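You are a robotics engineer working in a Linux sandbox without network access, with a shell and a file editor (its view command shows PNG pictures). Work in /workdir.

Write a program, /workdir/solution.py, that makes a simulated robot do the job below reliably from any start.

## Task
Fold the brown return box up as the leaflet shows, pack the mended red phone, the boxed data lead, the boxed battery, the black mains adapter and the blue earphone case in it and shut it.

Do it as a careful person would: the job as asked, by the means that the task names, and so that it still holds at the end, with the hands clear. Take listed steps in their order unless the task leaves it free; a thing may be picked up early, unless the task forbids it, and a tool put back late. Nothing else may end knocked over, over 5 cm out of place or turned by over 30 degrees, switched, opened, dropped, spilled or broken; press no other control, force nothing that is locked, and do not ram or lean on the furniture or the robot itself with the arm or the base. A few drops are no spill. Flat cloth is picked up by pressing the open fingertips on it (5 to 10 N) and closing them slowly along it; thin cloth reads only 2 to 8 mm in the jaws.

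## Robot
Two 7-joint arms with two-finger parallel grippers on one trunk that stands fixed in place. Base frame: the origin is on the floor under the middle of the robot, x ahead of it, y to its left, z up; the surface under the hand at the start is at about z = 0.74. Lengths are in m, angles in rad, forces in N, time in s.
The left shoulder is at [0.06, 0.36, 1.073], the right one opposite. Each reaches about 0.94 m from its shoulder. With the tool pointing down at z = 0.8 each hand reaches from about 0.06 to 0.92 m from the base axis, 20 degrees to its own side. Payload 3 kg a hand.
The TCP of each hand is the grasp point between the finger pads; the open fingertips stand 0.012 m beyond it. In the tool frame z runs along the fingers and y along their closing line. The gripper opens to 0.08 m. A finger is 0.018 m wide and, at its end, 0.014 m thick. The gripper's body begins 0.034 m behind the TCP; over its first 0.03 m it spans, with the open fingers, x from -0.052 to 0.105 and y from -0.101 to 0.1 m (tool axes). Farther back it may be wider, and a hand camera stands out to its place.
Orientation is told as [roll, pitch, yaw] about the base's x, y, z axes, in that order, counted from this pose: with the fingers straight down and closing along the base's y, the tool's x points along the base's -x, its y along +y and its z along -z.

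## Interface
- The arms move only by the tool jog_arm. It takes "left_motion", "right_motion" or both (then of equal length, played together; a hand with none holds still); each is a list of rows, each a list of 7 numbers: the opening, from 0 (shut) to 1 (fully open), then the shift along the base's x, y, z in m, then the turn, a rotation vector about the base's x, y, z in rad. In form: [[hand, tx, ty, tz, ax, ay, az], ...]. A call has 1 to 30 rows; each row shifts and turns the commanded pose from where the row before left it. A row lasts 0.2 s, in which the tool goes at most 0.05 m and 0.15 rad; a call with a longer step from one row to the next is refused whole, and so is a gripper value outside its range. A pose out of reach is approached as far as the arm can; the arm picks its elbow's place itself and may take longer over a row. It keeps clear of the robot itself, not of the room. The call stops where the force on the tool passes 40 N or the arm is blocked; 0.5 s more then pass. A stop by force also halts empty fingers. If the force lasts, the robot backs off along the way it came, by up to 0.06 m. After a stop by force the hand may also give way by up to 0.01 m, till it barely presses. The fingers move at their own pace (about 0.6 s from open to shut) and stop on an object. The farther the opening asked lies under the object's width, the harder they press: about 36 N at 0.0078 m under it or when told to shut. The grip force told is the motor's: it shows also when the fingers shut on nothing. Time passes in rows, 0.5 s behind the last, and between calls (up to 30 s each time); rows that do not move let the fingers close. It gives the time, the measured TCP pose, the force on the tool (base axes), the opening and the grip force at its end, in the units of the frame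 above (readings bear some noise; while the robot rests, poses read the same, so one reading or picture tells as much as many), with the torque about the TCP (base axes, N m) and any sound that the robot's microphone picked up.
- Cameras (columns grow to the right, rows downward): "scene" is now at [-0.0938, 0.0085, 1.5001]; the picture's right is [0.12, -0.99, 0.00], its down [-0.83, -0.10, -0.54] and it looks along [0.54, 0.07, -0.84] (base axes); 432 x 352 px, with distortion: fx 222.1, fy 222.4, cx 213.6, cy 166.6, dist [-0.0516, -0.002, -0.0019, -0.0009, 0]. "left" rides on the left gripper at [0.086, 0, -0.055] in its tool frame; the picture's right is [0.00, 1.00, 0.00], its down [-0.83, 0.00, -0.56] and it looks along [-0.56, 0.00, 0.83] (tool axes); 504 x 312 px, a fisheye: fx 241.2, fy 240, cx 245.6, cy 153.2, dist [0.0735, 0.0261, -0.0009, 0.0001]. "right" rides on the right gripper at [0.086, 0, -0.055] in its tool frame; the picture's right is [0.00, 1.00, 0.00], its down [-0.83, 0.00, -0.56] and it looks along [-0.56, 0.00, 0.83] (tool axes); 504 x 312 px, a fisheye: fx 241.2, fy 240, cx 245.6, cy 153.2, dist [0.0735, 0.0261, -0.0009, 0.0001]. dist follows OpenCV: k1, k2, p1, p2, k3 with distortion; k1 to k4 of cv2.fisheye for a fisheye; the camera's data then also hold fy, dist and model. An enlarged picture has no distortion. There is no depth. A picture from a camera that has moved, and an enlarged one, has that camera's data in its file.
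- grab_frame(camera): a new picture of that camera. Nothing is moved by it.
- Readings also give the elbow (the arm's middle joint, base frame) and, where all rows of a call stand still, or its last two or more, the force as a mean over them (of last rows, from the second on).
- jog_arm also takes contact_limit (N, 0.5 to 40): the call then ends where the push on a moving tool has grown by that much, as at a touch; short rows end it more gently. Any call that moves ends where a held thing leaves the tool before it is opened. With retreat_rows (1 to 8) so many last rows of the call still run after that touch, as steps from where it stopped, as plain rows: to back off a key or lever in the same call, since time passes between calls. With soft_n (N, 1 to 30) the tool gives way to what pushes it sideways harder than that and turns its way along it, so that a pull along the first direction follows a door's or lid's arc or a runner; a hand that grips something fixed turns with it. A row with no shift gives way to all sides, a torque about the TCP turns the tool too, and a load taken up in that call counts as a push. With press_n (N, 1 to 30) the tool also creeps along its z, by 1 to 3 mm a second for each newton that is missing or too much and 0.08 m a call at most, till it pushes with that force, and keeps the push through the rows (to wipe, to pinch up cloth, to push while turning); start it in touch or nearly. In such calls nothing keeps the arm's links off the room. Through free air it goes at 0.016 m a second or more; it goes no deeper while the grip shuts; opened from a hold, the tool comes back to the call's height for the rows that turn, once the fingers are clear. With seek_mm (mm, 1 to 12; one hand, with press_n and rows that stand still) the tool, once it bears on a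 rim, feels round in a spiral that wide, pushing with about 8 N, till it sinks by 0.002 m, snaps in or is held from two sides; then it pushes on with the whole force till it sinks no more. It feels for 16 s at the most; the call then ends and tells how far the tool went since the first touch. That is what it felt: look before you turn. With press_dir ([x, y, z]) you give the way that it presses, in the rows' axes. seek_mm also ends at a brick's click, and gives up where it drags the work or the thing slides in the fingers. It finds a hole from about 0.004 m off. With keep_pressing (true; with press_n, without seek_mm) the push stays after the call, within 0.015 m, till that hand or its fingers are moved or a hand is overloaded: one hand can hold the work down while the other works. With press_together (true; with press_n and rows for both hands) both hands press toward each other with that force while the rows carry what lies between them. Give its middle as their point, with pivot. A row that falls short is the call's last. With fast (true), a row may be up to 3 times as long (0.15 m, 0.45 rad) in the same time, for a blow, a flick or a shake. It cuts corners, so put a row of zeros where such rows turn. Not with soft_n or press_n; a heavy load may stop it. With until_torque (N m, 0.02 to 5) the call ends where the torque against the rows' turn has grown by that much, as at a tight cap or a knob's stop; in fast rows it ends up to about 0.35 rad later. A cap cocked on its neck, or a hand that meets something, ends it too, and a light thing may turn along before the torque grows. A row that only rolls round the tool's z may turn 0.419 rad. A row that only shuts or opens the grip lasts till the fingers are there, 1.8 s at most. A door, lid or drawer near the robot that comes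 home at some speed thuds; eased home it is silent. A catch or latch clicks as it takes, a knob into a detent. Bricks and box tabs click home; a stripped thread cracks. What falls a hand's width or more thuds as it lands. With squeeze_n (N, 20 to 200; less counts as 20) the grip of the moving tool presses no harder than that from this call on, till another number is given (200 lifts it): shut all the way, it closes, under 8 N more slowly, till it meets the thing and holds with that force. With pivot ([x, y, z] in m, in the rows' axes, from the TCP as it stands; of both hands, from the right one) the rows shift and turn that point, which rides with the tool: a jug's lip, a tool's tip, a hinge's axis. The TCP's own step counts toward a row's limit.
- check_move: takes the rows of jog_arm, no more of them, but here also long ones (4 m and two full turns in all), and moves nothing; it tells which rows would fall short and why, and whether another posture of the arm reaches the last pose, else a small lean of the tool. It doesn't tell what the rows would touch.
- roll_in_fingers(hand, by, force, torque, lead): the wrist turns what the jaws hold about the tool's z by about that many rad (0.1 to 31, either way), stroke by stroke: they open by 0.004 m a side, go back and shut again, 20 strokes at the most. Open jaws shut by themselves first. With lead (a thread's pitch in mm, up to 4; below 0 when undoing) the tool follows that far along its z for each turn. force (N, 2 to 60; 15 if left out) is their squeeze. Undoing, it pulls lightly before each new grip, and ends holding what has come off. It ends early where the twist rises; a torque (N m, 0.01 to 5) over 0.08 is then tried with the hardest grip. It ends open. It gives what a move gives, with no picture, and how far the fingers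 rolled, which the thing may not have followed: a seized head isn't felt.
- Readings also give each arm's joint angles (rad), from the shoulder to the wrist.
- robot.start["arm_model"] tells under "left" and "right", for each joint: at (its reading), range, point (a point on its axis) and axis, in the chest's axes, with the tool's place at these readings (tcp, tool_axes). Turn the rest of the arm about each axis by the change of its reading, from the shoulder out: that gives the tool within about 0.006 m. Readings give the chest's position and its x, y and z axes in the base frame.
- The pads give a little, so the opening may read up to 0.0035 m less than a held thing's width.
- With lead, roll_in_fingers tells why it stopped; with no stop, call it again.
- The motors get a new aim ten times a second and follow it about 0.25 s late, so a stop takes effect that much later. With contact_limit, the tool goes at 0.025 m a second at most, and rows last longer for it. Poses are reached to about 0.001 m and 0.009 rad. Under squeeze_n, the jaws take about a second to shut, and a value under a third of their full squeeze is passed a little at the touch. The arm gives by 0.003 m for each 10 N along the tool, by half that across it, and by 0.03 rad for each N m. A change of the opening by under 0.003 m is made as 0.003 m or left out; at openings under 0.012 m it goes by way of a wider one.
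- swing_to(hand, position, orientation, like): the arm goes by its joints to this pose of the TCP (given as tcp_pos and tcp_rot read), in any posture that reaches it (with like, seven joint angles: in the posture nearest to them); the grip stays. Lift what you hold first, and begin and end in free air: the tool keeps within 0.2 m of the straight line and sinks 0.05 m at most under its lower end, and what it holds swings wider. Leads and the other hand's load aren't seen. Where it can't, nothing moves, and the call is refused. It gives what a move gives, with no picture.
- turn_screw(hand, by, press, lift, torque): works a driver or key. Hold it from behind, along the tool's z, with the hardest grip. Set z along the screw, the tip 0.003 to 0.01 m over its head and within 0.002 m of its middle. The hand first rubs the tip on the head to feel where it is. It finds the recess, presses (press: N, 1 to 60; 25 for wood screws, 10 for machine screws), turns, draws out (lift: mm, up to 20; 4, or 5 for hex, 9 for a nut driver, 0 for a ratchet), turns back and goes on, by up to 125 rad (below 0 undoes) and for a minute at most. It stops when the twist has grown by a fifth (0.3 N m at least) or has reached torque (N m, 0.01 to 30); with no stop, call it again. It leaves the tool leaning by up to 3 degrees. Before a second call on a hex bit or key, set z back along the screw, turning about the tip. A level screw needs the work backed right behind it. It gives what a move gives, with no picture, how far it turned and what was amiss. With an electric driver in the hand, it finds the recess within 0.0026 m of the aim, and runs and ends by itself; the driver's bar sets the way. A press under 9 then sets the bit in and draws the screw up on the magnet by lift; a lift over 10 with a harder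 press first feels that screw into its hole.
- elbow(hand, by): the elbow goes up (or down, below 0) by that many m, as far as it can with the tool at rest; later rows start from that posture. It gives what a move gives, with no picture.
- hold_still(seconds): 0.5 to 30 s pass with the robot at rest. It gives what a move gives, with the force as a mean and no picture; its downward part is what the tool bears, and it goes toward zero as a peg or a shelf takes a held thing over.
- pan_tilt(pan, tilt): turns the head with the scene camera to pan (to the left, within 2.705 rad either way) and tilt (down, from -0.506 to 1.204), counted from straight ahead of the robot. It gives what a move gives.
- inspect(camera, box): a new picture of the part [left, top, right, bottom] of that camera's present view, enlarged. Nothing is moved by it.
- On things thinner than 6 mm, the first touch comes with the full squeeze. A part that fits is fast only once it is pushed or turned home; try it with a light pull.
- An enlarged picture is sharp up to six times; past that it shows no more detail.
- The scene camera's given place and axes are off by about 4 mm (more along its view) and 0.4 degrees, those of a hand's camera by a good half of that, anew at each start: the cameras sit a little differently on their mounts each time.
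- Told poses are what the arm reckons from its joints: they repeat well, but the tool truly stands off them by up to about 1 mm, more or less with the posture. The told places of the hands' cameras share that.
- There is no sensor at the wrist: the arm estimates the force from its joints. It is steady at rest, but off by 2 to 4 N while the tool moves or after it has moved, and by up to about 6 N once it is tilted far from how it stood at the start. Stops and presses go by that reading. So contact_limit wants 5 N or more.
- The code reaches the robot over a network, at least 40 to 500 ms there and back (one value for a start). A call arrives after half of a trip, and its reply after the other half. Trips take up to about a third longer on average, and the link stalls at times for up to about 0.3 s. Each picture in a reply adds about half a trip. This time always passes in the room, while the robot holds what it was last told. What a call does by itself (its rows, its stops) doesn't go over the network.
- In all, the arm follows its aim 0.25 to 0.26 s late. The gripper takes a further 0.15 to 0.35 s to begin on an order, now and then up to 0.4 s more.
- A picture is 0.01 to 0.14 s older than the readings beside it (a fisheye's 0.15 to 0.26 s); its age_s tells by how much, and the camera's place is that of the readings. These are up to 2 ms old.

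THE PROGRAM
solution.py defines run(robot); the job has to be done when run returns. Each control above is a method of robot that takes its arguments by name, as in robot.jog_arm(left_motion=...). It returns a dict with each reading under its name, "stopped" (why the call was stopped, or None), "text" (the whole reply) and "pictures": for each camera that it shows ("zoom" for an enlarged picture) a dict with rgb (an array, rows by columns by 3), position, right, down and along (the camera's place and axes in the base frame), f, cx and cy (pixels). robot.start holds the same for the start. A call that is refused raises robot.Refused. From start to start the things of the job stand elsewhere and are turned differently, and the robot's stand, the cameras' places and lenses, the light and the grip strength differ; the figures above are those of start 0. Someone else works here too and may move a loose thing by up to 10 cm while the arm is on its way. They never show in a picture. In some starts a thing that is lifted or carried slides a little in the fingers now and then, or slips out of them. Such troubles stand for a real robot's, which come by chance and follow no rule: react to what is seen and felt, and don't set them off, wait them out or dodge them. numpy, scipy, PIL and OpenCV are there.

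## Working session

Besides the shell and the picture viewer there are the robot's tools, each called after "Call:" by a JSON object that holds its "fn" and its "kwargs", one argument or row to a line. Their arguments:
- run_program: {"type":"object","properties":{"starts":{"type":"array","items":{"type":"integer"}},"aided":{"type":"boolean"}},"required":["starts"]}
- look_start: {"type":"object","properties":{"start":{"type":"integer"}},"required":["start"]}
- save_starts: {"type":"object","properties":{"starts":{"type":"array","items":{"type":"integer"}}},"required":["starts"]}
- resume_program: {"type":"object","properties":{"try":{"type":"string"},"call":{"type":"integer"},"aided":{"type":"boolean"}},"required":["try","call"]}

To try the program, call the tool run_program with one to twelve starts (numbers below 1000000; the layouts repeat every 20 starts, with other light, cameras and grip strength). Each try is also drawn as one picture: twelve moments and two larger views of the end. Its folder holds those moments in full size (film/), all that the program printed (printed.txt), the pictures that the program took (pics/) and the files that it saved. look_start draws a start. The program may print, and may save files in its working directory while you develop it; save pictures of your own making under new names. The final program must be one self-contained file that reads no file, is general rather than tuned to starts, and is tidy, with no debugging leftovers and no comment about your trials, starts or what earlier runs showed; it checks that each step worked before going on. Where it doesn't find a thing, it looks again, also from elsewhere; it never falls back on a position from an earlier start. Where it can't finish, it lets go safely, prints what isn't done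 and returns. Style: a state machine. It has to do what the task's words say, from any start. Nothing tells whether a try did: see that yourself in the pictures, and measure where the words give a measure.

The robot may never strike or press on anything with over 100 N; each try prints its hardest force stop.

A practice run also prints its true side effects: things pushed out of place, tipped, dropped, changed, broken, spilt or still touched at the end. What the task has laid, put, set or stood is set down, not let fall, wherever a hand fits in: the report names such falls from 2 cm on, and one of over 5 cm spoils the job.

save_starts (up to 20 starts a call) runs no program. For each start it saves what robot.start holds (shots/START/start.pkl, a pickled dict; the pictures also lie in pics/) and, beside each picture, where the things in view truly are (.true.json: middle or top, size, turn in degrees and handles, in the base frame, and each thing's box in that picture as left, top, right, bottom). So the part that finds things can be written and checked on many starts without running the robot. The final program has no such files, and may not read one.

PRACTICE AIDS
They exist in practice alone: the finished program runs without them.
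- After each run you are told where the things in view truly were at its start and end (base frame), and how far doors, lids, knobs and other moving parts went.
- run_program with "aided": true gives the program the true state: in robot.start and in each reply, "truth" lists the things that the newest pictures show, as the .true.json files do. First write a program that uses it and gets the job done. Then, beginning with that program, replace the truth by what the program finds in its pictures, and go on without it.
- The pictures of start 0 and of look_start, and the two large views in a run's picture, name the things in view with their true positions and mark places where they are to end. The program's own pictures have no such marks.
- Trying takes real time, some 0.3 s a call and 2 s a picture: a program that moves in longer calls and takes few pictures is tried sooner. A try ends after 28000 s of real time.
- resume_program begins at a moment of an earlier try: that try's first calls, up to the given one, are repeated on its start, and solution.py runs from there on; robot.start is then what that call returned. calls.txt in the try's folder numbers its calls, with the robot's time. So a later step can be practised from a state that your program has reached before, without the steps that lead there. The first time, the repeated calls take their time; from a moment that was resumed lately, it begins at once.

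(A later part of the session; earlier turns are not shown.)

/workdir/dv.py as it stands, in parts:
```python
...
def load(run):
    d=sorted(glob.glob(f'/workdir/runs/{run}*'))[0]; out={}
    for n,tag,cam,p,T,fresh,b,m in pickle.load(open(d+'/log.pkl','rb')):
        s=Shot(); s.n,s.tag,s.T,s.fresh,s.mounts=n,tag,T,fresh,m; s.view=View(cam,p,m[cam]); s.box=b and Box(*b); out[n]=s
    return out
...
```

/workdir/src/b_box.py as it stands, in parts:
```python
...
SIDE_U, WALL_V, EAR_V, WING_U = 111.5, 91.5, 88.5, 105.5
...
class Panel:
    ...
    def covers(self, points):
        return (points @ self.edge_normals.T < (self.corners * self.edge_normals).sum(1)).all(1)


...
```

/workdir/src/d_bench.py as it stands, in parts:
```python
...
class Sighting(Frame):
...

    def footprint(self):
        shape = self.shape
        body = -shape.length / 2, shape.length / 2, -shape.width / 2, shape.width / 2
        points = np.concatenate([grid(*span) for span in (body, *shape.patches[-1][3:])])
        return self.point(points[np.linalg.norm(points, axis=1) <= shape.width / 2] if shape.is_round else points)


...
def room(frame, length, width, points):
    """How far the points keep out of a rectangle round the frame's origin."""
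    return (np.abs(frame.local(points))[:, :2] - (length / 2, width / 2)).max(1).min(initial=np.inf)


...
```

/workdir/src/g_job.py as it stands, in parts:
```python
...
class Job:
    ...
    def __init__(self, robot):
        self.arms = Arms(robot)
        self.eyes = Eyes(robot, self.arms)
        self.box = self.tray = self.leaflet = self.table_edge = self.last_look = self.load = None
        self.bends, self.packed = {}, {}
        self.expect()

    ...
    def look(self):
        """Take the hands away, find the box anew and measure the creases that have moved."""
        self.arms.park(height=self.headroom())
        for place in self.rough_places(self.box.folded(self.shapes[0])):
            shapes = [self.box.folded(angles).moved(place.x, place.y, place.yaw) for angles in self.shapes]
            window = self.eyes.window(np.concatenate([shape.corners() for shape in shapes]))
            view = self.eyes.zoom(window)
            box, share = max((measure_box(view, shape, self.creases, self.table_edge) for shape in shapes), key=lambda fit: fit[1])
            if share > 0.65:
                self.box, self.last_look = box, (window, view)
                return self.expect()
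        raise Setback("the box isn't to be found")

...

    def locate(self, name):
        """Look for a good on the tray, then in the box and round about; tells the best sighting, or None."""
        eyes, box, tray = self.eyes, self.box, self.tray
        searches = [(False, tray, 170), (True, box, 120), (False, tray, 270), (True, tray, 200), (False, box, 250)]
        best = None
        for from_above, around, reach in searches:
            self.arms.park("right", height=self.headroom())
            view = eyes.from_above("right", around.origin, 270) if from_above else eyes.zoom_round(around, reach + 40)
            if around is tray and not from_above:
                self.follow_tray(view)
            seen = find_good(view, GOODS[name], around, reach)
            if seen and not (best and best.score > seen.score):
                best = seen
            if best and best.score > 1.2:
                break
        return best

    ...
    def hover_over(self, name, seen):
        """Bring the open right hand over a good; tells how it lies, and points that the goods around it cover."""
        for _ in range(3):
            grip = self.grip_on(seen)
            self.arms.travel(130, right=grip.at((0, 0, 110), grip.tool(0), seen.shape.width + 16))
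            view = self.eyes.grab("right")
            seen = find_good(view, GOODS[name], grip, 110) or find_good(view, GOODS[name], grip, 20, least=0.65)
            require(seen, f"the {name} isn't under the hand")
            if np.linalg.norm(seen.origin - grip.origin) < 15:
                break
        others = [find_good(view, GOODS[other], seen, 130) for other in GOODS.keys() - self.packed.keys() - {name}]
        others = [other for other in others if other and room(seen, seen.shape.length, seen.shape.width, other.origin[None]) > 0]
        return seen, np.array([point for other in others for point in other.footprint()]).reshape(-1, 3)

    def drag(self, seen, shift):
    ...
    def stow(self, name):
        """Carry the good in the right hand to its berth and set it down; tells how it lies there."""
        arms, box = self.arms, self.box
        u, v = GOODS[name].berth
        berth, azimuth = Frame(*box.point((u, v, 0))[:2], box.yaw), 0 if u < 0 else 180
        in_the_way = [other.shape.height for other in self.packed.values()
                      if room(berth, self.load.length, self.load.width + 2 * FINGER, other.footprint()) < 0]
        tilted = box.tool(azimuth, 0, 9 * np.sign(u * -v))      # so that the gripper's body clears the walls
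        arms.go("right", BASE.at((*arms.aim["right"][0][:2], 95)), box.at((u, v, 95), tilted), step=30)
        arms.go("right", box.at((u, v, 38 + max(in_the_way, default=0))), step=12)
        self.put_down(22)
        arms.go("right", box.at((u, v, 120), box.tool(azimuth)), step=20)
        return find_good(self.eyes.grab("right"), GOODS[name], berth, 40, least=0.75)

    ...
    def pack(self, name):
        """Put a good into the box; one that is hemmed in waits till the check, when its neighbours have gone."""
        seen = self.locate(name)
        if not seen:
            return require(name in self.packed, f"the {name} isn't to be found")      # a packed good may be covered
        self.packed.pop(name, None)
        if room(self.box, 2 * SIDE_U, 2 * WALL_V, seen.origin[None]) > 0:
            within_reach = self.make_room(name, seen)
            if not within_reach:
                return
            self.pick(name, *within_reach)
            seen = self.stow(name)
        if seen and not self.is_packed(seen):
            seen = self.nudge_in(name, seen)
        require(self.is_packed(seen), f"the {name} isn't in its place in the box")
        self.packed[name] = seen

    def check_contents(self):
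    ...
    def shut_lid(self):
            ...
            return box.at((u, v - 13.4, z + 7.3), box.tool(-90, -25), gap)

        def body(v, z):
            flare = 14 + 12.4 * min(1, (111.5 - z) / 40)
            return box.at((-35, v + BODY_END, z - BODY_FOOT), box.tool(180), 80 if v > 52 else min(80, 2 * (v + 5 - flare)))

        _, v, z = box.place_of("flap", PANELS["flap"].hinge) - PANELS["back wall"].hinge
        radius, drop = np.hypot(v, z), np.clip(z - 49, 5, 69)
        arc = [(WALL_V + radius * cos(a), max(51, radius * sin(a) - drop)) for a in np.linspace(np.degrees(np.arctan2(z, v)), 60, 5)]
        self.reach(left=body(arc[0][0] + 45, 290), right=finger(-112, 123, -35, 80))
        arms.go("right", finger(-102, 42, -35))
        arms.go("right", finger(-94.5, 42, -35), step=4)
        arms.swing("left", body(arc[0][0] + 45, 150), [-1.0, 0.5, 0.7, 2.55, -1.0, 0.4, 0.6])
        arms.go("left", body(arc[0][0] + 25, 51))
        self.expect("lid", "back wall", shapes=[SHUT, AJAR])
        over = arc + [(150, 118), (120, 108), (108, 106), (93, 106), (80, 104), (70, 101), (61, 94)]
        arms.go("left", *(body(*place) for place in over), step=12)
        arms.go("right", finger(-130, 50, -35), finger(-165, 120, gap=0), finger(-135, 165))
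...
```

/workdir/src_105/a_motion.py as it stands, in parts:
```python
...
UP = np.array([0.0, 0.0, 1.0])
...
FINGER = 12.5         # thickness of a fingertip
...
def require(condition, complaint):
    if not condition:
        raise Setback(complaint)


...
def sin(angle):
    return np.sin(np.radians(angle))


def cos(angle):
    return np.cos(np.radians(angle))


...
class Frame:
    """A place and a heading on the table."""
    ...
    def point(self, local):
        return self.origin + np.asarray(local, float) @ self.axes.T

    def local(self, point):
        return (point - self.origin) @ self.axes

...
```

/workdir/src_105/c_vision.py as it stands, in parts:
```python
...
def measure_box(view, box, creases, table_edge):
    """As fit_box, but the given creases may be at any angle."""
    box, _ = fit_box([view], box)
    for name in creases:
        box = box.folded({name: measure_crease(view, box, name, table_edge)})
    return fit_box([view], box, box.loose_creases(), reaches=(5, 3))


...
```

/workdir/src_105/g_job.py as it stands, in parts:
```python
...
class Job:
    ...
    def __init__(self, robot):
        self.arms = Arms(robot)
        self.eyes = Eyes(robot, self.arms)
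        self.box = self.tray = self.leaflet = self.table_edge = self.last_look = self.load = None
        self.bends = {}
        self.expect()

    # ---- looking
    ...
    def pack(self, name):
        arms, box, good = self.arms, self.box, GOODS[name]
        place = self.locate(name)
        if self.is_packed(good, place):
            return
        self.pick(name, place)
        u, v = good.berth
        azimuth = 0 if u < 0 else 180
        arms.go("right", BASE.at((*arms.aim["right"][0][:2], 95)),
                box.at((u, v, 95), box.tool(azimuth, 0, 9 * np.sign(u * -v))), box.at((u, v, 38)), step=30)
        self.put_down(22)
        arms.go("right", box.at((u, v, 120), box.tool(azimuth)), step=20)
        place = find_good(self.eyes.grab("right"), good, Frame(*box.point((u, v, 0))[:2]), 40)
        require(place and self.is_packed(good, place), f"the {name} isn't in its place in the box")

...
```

```bash
cd /workdir; python3 - <<'E'
def rep(a,b):
    global s
    assert s.count(a)==1,a
    s=s.replace(a,b)
p='src/g_job.py'; s=open(p).read()
rep('''        self.bends, self.packed = {}, {}
''','''        self.bends = {}
        self.packed = {}      # for each packed good, points of its top in the box's frame
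''')
rep('''    def locate(self, name):''','''    def pile(self, name, u, v, length=6, width=6):
        """How high the packed goods other than the named one lie in a rectangle of the box's base."""
        return max((top[0, 2] for other, top in self.packed.items()
                    if other != name and room(Frame(u, v), length, width, top) < 0), default=0)

    def locate(self, name):''')
rep('''            if seen and not (best and best.score > seen.score):
                best = seen
''','''            if not seen or (seen.score < 1 and self.pile(name, *box.local(seen.origin)[:2])):
                continue      # a weak match on another good is that one's print
            if not best or seen.score > best.score:
                best = seen
''')
rep("            if best and best.score > 1.2:","            if best.score > 1.2:")
rep('''        others = [other for other in others if other and room(seen, seen.shape.length, seen.shape.width, other.origin[None]) > 0]
        return seen, np.array([point for other in others for point in other.footprint()]).reshape(-1, 3)
''','''        points = [other.footprint() for other in others if other and not seen.covers(other)]
        return seen, np.concatenate([np.empty((0, 3)), *points])
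''')
rep('''        berth, azimuth = Frame(*box.point((u, v, 0))[:2], box.yaw), 0 if u < 0 else 180
        in_the_way = [other.shape.height for other in self.packed.values()
                      if room(berth, self.load.length, self.load.width + 2 * FINGER, other.footprint()) < 0]
''','''        azimuth = 0 if u < 0 else 180
''')
rep("38 + max(in_the_way, default=0))), step=12)","38 + self.pile(name, u, v, self.load.length, self.load.width + 2 * FINGER))), step=12)")
rep("GOODS[name], berth, 40, least=0.75)","GOODS[name], Frame(*box.point((u, v, 0))[:2]), 40, least=0.75)")
rep('''        if not seen:
            return require(name in self.packed, f"the {name} isn't to be found")      # a packed good may be covered
''','''        require(seen or name in self.packed, f"the {name} isn't to be found")
        if not seen:
            return      # it was packed, and another good lies on it
''')
rep("        self.packed[name] = seen\n","        self.packed[name] = self.box.local(seen.footprint()) + seen.shape.height * UP\n")
rep('''            box, share = max((measure_box(view, shape, self.creases, self.table_edge) for shape in shapes), key=lambda fit: fit[1])
''','''            fits = [measure_box(view, shape, self.creases, self.table_edge) for shape in shapes]
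            box, share = max(fits, key=lambda fit: fit[1])
''')
rep('''        arc = [(WALL_V + radius * cos(a), max(51, radius * sin(a) - drop)) for a in np.linspace(np.degrees(np.arctan2(z, v)), 60, 5)]
''','''        angles = np.linspace(np.degrees(np.arctan2(z, v)), 60, 5)
        arc = [(WALL_V + radius * cos(angle), max(51, radius * sin(angle) - drop)) for angle in angles]
''')
open(p,'w').write(s)
p='src/d_bench.py'; s=open(p).read()
rep('''    def footprint(self):''','''    def covers(self, other):
        return room(self, self.shape.length, self.shape.width, other.origin[None]) < 0

    def footprint(self):''')
open(p,'w').write(s)
E
cat src/f_folds.py
```

```text
# ---------------------------------------------------------------- folding

class Crease:
    """A level crease of the box, as met by the shut fingers that bend its panel."""

    def __init__(self, name, along):
        panel = PANELS[name]
        self.outward = np.cross(UP, panel.axis)
        self.hinge = panel.hinge + np.abs(panel.axis) * along

    def way(self, angle):
        return cos(angle) * self.outward + sin(angle) * UP

    def behind(self, angle, radius):
        """The TCP's place when the fingertip touches the panel's outer face."""
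        return self.hinge + radius * self.way(angle) + CARD / 2 * self.way(angle - 90) + FINGER * self.outward + TIP * UP


class Folder:
    """The strokes that fold the box, each made with the box at its present place."""

    def __init__(self, arms, box):
        self.arms, self.box = arms, box

    def trace(self, hand, points, step):
        self.arms.go(hand, *map(self.box.at, points), step=step)

    def here(self, hand):
        return self.box.local(self.arms.aim[hand][0])

    def hold_down(self, hand, u, v, force=25):
        """Press a spot of the base or the lid onto the table."""
        arms = self.arms
        touch, rest = CARD + arms.clearance(hand), arms.force(hand)
        self.trace(hand, [self.box.spot(u, v) + (touch + 2) * UP, (u, v, touch + 5)], 15)
        self.trace(hand, [(u, v, touch - 4)], 1.3)
        for _ in range(2):
            excess = arms.force(hand) - rest - force * UP
            arms.go(hand, BASE.at(arms.aim[hand][0] + excess / (5, 5, 3.6)), step=3)
        require((arms.force(hand) - rest)[2] > force / 2, "the card isn't held down")

    def ease_off(self, hand, u, v):
        """Lift the holding hand slowly: the base, which rears while a raised lid is held flat, settles again."""
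        self.trace(hand, [self.box.spot(u, v) + 25 * UP], 10)

    def pry(self, hand, crease, length, top, push=7, start=0):
        """Skim the table up to a panel's cut edge, press on it and carry it up to the angle `top`."""
        arms, outward = self.arms, crease.outward
        table = arms.clearance(hand)
        edge = vec(*crease.behind(start, length)[:2], table)
        self.trace(hand, [edge + 7 * outward + 4 * UP], 15)
        self.trace(hand, [edge + 7 * outward - 4 * UP], 1.2)
        overhangs = arms.pos(hand)[2] < table - 1.5
        skim = table + 1.2 if overhangs else min(arms.pos(hand)[2] + 0.7, table + 1.8)
        for skim in skim + vec(0, 0.4, 0.8):
            edge[2] = skim
            self.trace(hand, [edge + 7 * outward + 0.5 * UP], 4)
            for distance in (5, 3):
                edge[2] -= 0.8 * (arms.pos(hand)[2] - skim)
                self.trace(hand, [edge + distance * outward], 2)
            caught_on_table = overhangs and (self.box.local(arms.pos(hand)) - edge) @ outward > 5
            if not caught_on_table:
                break
        rest = arms.force(hand)

        def pushing():
            return (arms.force(hand) - rest) @ self.box.axes @ outward

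        for depth in np.arange(0, 13, 1.5):
            edge[2] -= 0.6 * (arms.pos(hand)[2] - skim)
            self.trace(hand, [edge - depth * outward], 2)
            if pushing() > push - 1:
                break
        else:
            raise Setback("the card's edge wasn't felt")
        centre = self.here(hand) - length * crease.way(start)
        for shares in ((0.04, 0.09), (0.16, 0.22), (0.31, 0.4), (0.51, 0.62), (0.76, 0.89, 1)):
            length -= np.clip((push + 1 - pushing()) / 5, -0.5, 1.5)
            self.trace(hand, [centre + length * crease.way(start + share * (top - start)) for share in shares], 8)

    def drop_edge(self, hand, crease, length, angle):
        """Let go of a pried edge, clear of the arc on which it springs back."""
        here = self.here(hand)
        self.trace(hand, [here + 7 * crease.way(angle), here + (8 + length * (1 - cos(angle))) * crease.outward], 40)

    def overbend(self, hand, crease, length, radius, top, stands, seconds):
        """Sweep in behind a raised panel and hold it at the angle `top`; the longer, the less it springs back."""
        entry = crease.behind(0, length) + 4 * crease.outward + (26 if stands else 6) * UP
        path = [entry + 2 * crease.outward + 24 * UP, entry]
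        path += [crease.behind(angle, length) - (length - radius + 6 * cos(angle)) * UP
                 for angle in range(50 if stands else 25, 91, 8)]
        path += [crease.behind(angle, radius) for angle in np.arange(100, top - 4, 10)]
        self.trace(hand, path, 15)
        self.trace(hand, [crease.behind(top, radius)], 5)
        self.arms.wait(seconds)
        clear = crease.behind(min(75, top - 45), length)
        self.trace(hand, [crease.behind(angle, radius) for angle in np.arange(top - 10, 89, -15)] + [clear, clear + 40 * UP], 15)

    def ear_point(self, side, end, inward, outward, z):
        """A point told from the foot of an ear's crease."""
        return SIGN[side] * (SIDE_U - inward), SIGN[end] * (EAR_V + outward), z

    def turn_ear(self, hand, side, end, pinch):
        """Push an ear round with one finger, then with the other, and pinch it against its side wall."""
        arms, box = self.arms, self.box

        def points(*places):
            return [self.ear_point(side, end, *place) for place in places]

        finger = 38
        self.trace(hand, points((-42 + finger, 50, 38)), 20)
        self.trace(hand, points((-22 + finger, 51, 37), (-5 + finger, 51, 37)), 8)
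        rest = arms.force(hand)
        for angles in ((5, 12), (20, 30), (40, 50, 60, 75, 90, 105)):
            self.trace(hand, points(*((51 * sin(a) + finger, 51 * cos(a), min(47, 37 + a / 5)) for a in angles)), 8)
            require(np.linalg.norm(arms.force(hand) - rest) < 12, "the ear is caught")
        self.trace(hand, points((49 + finger, 20, 48), (42 + finger, 55, 48)), 20)
        arms.go(hand, box.at(*points((34 - finger, 55, 46)), box.tool(90 * SIGN[end])), step=20)
        self.trace(hand, points(*((49 * sin(a) - finger, 49 * cos(a), 45) for a in (55, 75, 90, 105, 122))), 10)
        arms.jaws(hand, pinch, squeeze=20, pos=box.point(*points((2, -25, 44))))
        arms.jaws(hand, 76)
        self.trace(hand, points((28, -25, 44)), 15)
        self.trace(hand, points((38.5, -25, 44)), 3)      # the outer finger sets the side wall upright again
        self.trace(hand, points((33, -25, 46), (33, -25, 110)), 15)

    def roll_over(self, hand, u):
        """Carry the inner wall's edge up and over, till the front wall stands and the finger lies on the inner wall."""
        def waypoint(wall, bend, gap):
            def way(angle):
                return vec(-cos(angle), sin(angle))
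            slope = wall + bend
            edge = 61.2 * way(wall) + 6.8 * way(wall + max(bend / 2, bend - 14)) + 63.5 * way(slope) + CARD / 2 * way(slope - 90)
            v, z = edge - 13 * way(max(90, slope))
            return self.box.at((u, v - WALL_V - FINGER - gap / 2, max(z + CARD / 2, 2) + TIP), gap=gap)

        for stage in (((14, 20, 0), (16, 32, 0), (17, 45, 0), (19, 60, 0), (22, 70, 0), (28, 74, 0)),
                      ((32, 74, 14), (36, 74, 18), (41, 74, 22), (46, 74, 26), (52, 72, 30), (58, 70, 34), (64, 68, 38), (70, 66, 42)),
                      ((75, 64, 46), (80, 62, 50), (88, 62, 53)), ((88, 72, 53), (88, 81, 53))):
            self.arms.go(hand, *(waypoint(*pose) for pose in stage), step=8)

    def straddle(self, hand, z, gap, slack=0, roll=0):
        """Set the jaws astride the front wall, the outer fingertip `slack` away from it at the height z."""
        arms = self.arms
        place = vec(self.here(hand)[0], -93.5 - slack, z) + spin("x", roll) @ (0, (gap or arms.width(hand)) / 2, TIP)
        for _ in range(4):
            with suppress(Slip):      # card that gives way in the jaws reads as a slip
                return arms.go(hand, self.box.at(place, self.box.tool(180, 10, -roll), gap), step=4, turn=1.7, squeeze=200)

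    def come_astride(self, hand):
        for z, gap, slack in ((58, 53, 9), (47, 47, 5)):
            self.straddle(hand, z, gap, slack)

    def catch_wall(self, hand):
        """Come astride a rolled front wall that has sprung back: the outer finger goes low and sets it upright."""
        for z, gap, slack, roll in ((36, 80, 50, 25), (40, 80, 2, 25), (46, 60, 2, 25), (46, 50, 3, 0)):
            self.straddle(hand, z, gap, slack, roll)

    def fold_inner_wall(self, hand):
        """Slide the jaws down over the front wall and shut them, which folds the inner wall down."""
        for z, gap, slack in ((38, 38, 1.5), (30, 30, 0), (22, 36, 0), (22, 26, 0), (22, 0, 3)):
            self.straddle(hand, z, gap, slack)
        self.arms.wait()
        self.straddle(hand, 22, 0)

    def rock_tabs_home(self, hand):
        """Rock the shut jaws: one way they work the inner wall upright, the other way they draw its tabs down."""
        for roll in (3, 6, 9, 12, 15, 0, -4, -7.5):
            if roll <= 9 or self.arms.width(hand) > 13:
                self.straddle(hand, 22, 0, roll=roll)

    def on_flap(self, back, lid, flap, out=40, gap=None):
        """The waypoint at which the jaws lie along the flap, `out` from its crease, with the creases at these angles."""
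        place = vec(20, WALL_V, CARD / 2)
        for length, slope in zip((WALL, FLAP_V - LID_V, out), np.cumsum([back, lid, flap])):
            place += length * vec(0, cos(slope), sin(slope))
        return self.box.at(place, self.box.tool(180, 0, 90 - back - lid - flap), gap)

    def take_flap(self, hand):
        """Scoop the flap's raised edge up with the outer finger, and shut the jaws on the flap."""
        grip, rot, gap = self.on_flap(0, 0, 70, gap=64)
        scoop = [(grip + self.box.axes @ (0, v, z), rot, gap)
                 for v, z in ((28, 50), (28, 10), (24, -10), (14, -10), (11, -2), (5, 7), (-2, 8), (0, 0))]
        self.arms.go(hand, *scoop[:2], step=20)
        self.arms.go(hand, *scoop[2:], step=5)
        require(1.5 < self.arms.jaws(hand, 0, squeeze=40) < 6, "the flap isn't in the jaws")

    def swing_lid(self, hand):
        """Swing the lid up by its flap till the back wall stands, ease it back and let go."""
        swing = ((4, 4, 69), (10, 9, 66), (22, 16, 58), (35, 21, 48), (50, 25, 36), (65, 26, 25), (78, 25, 16),
                 (88, 23, 10), (78, 23, 16), (65, 20, 25), (55, 16, 33), (45, 12, 40))
        self.arms.go(hand, *(self.on_flap(*angles) for angles in swing), step=12)
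        self.arms.jaws(hand, 80)
        self.arms.go(hand, self.on_flap(*swing[-1], 120))
```

```bash
cd /workdir; python3 - <<'E'
p='src/f_folds.py'; s=open(p).read()
a='''                      ((32, 74, 14), (36, 74, 18), (41, 74, 22), (46, 74, 26), (52, 72, 30), (58, 70, 34), (64, 68, 38), (70, 66, 42)),
'''
assert a in s
s=s.replace(a,'''                      ((32, 74, 14), (36, 74, 18), (41, 74, 22), (46, 74, 26),
                       (52, 72, 30), (58, 70, 34), (64, 68, 38), (70, 66, 42)),
''')
open(p,'w').write(s)
E
awk 'length>130{print FILENAME":"FNR": "length}' src/*.py; ./build.py final; python3 -m pyflakes solution.py 2>&1 | head; python3 -c "import solution; print(len(solution.STATES))"; wc -l solution.py; cp solution.py final_111.py; cp -r src src_111
```

```text
python3.13: No module named pyflakes
19
1556 solution.py
```

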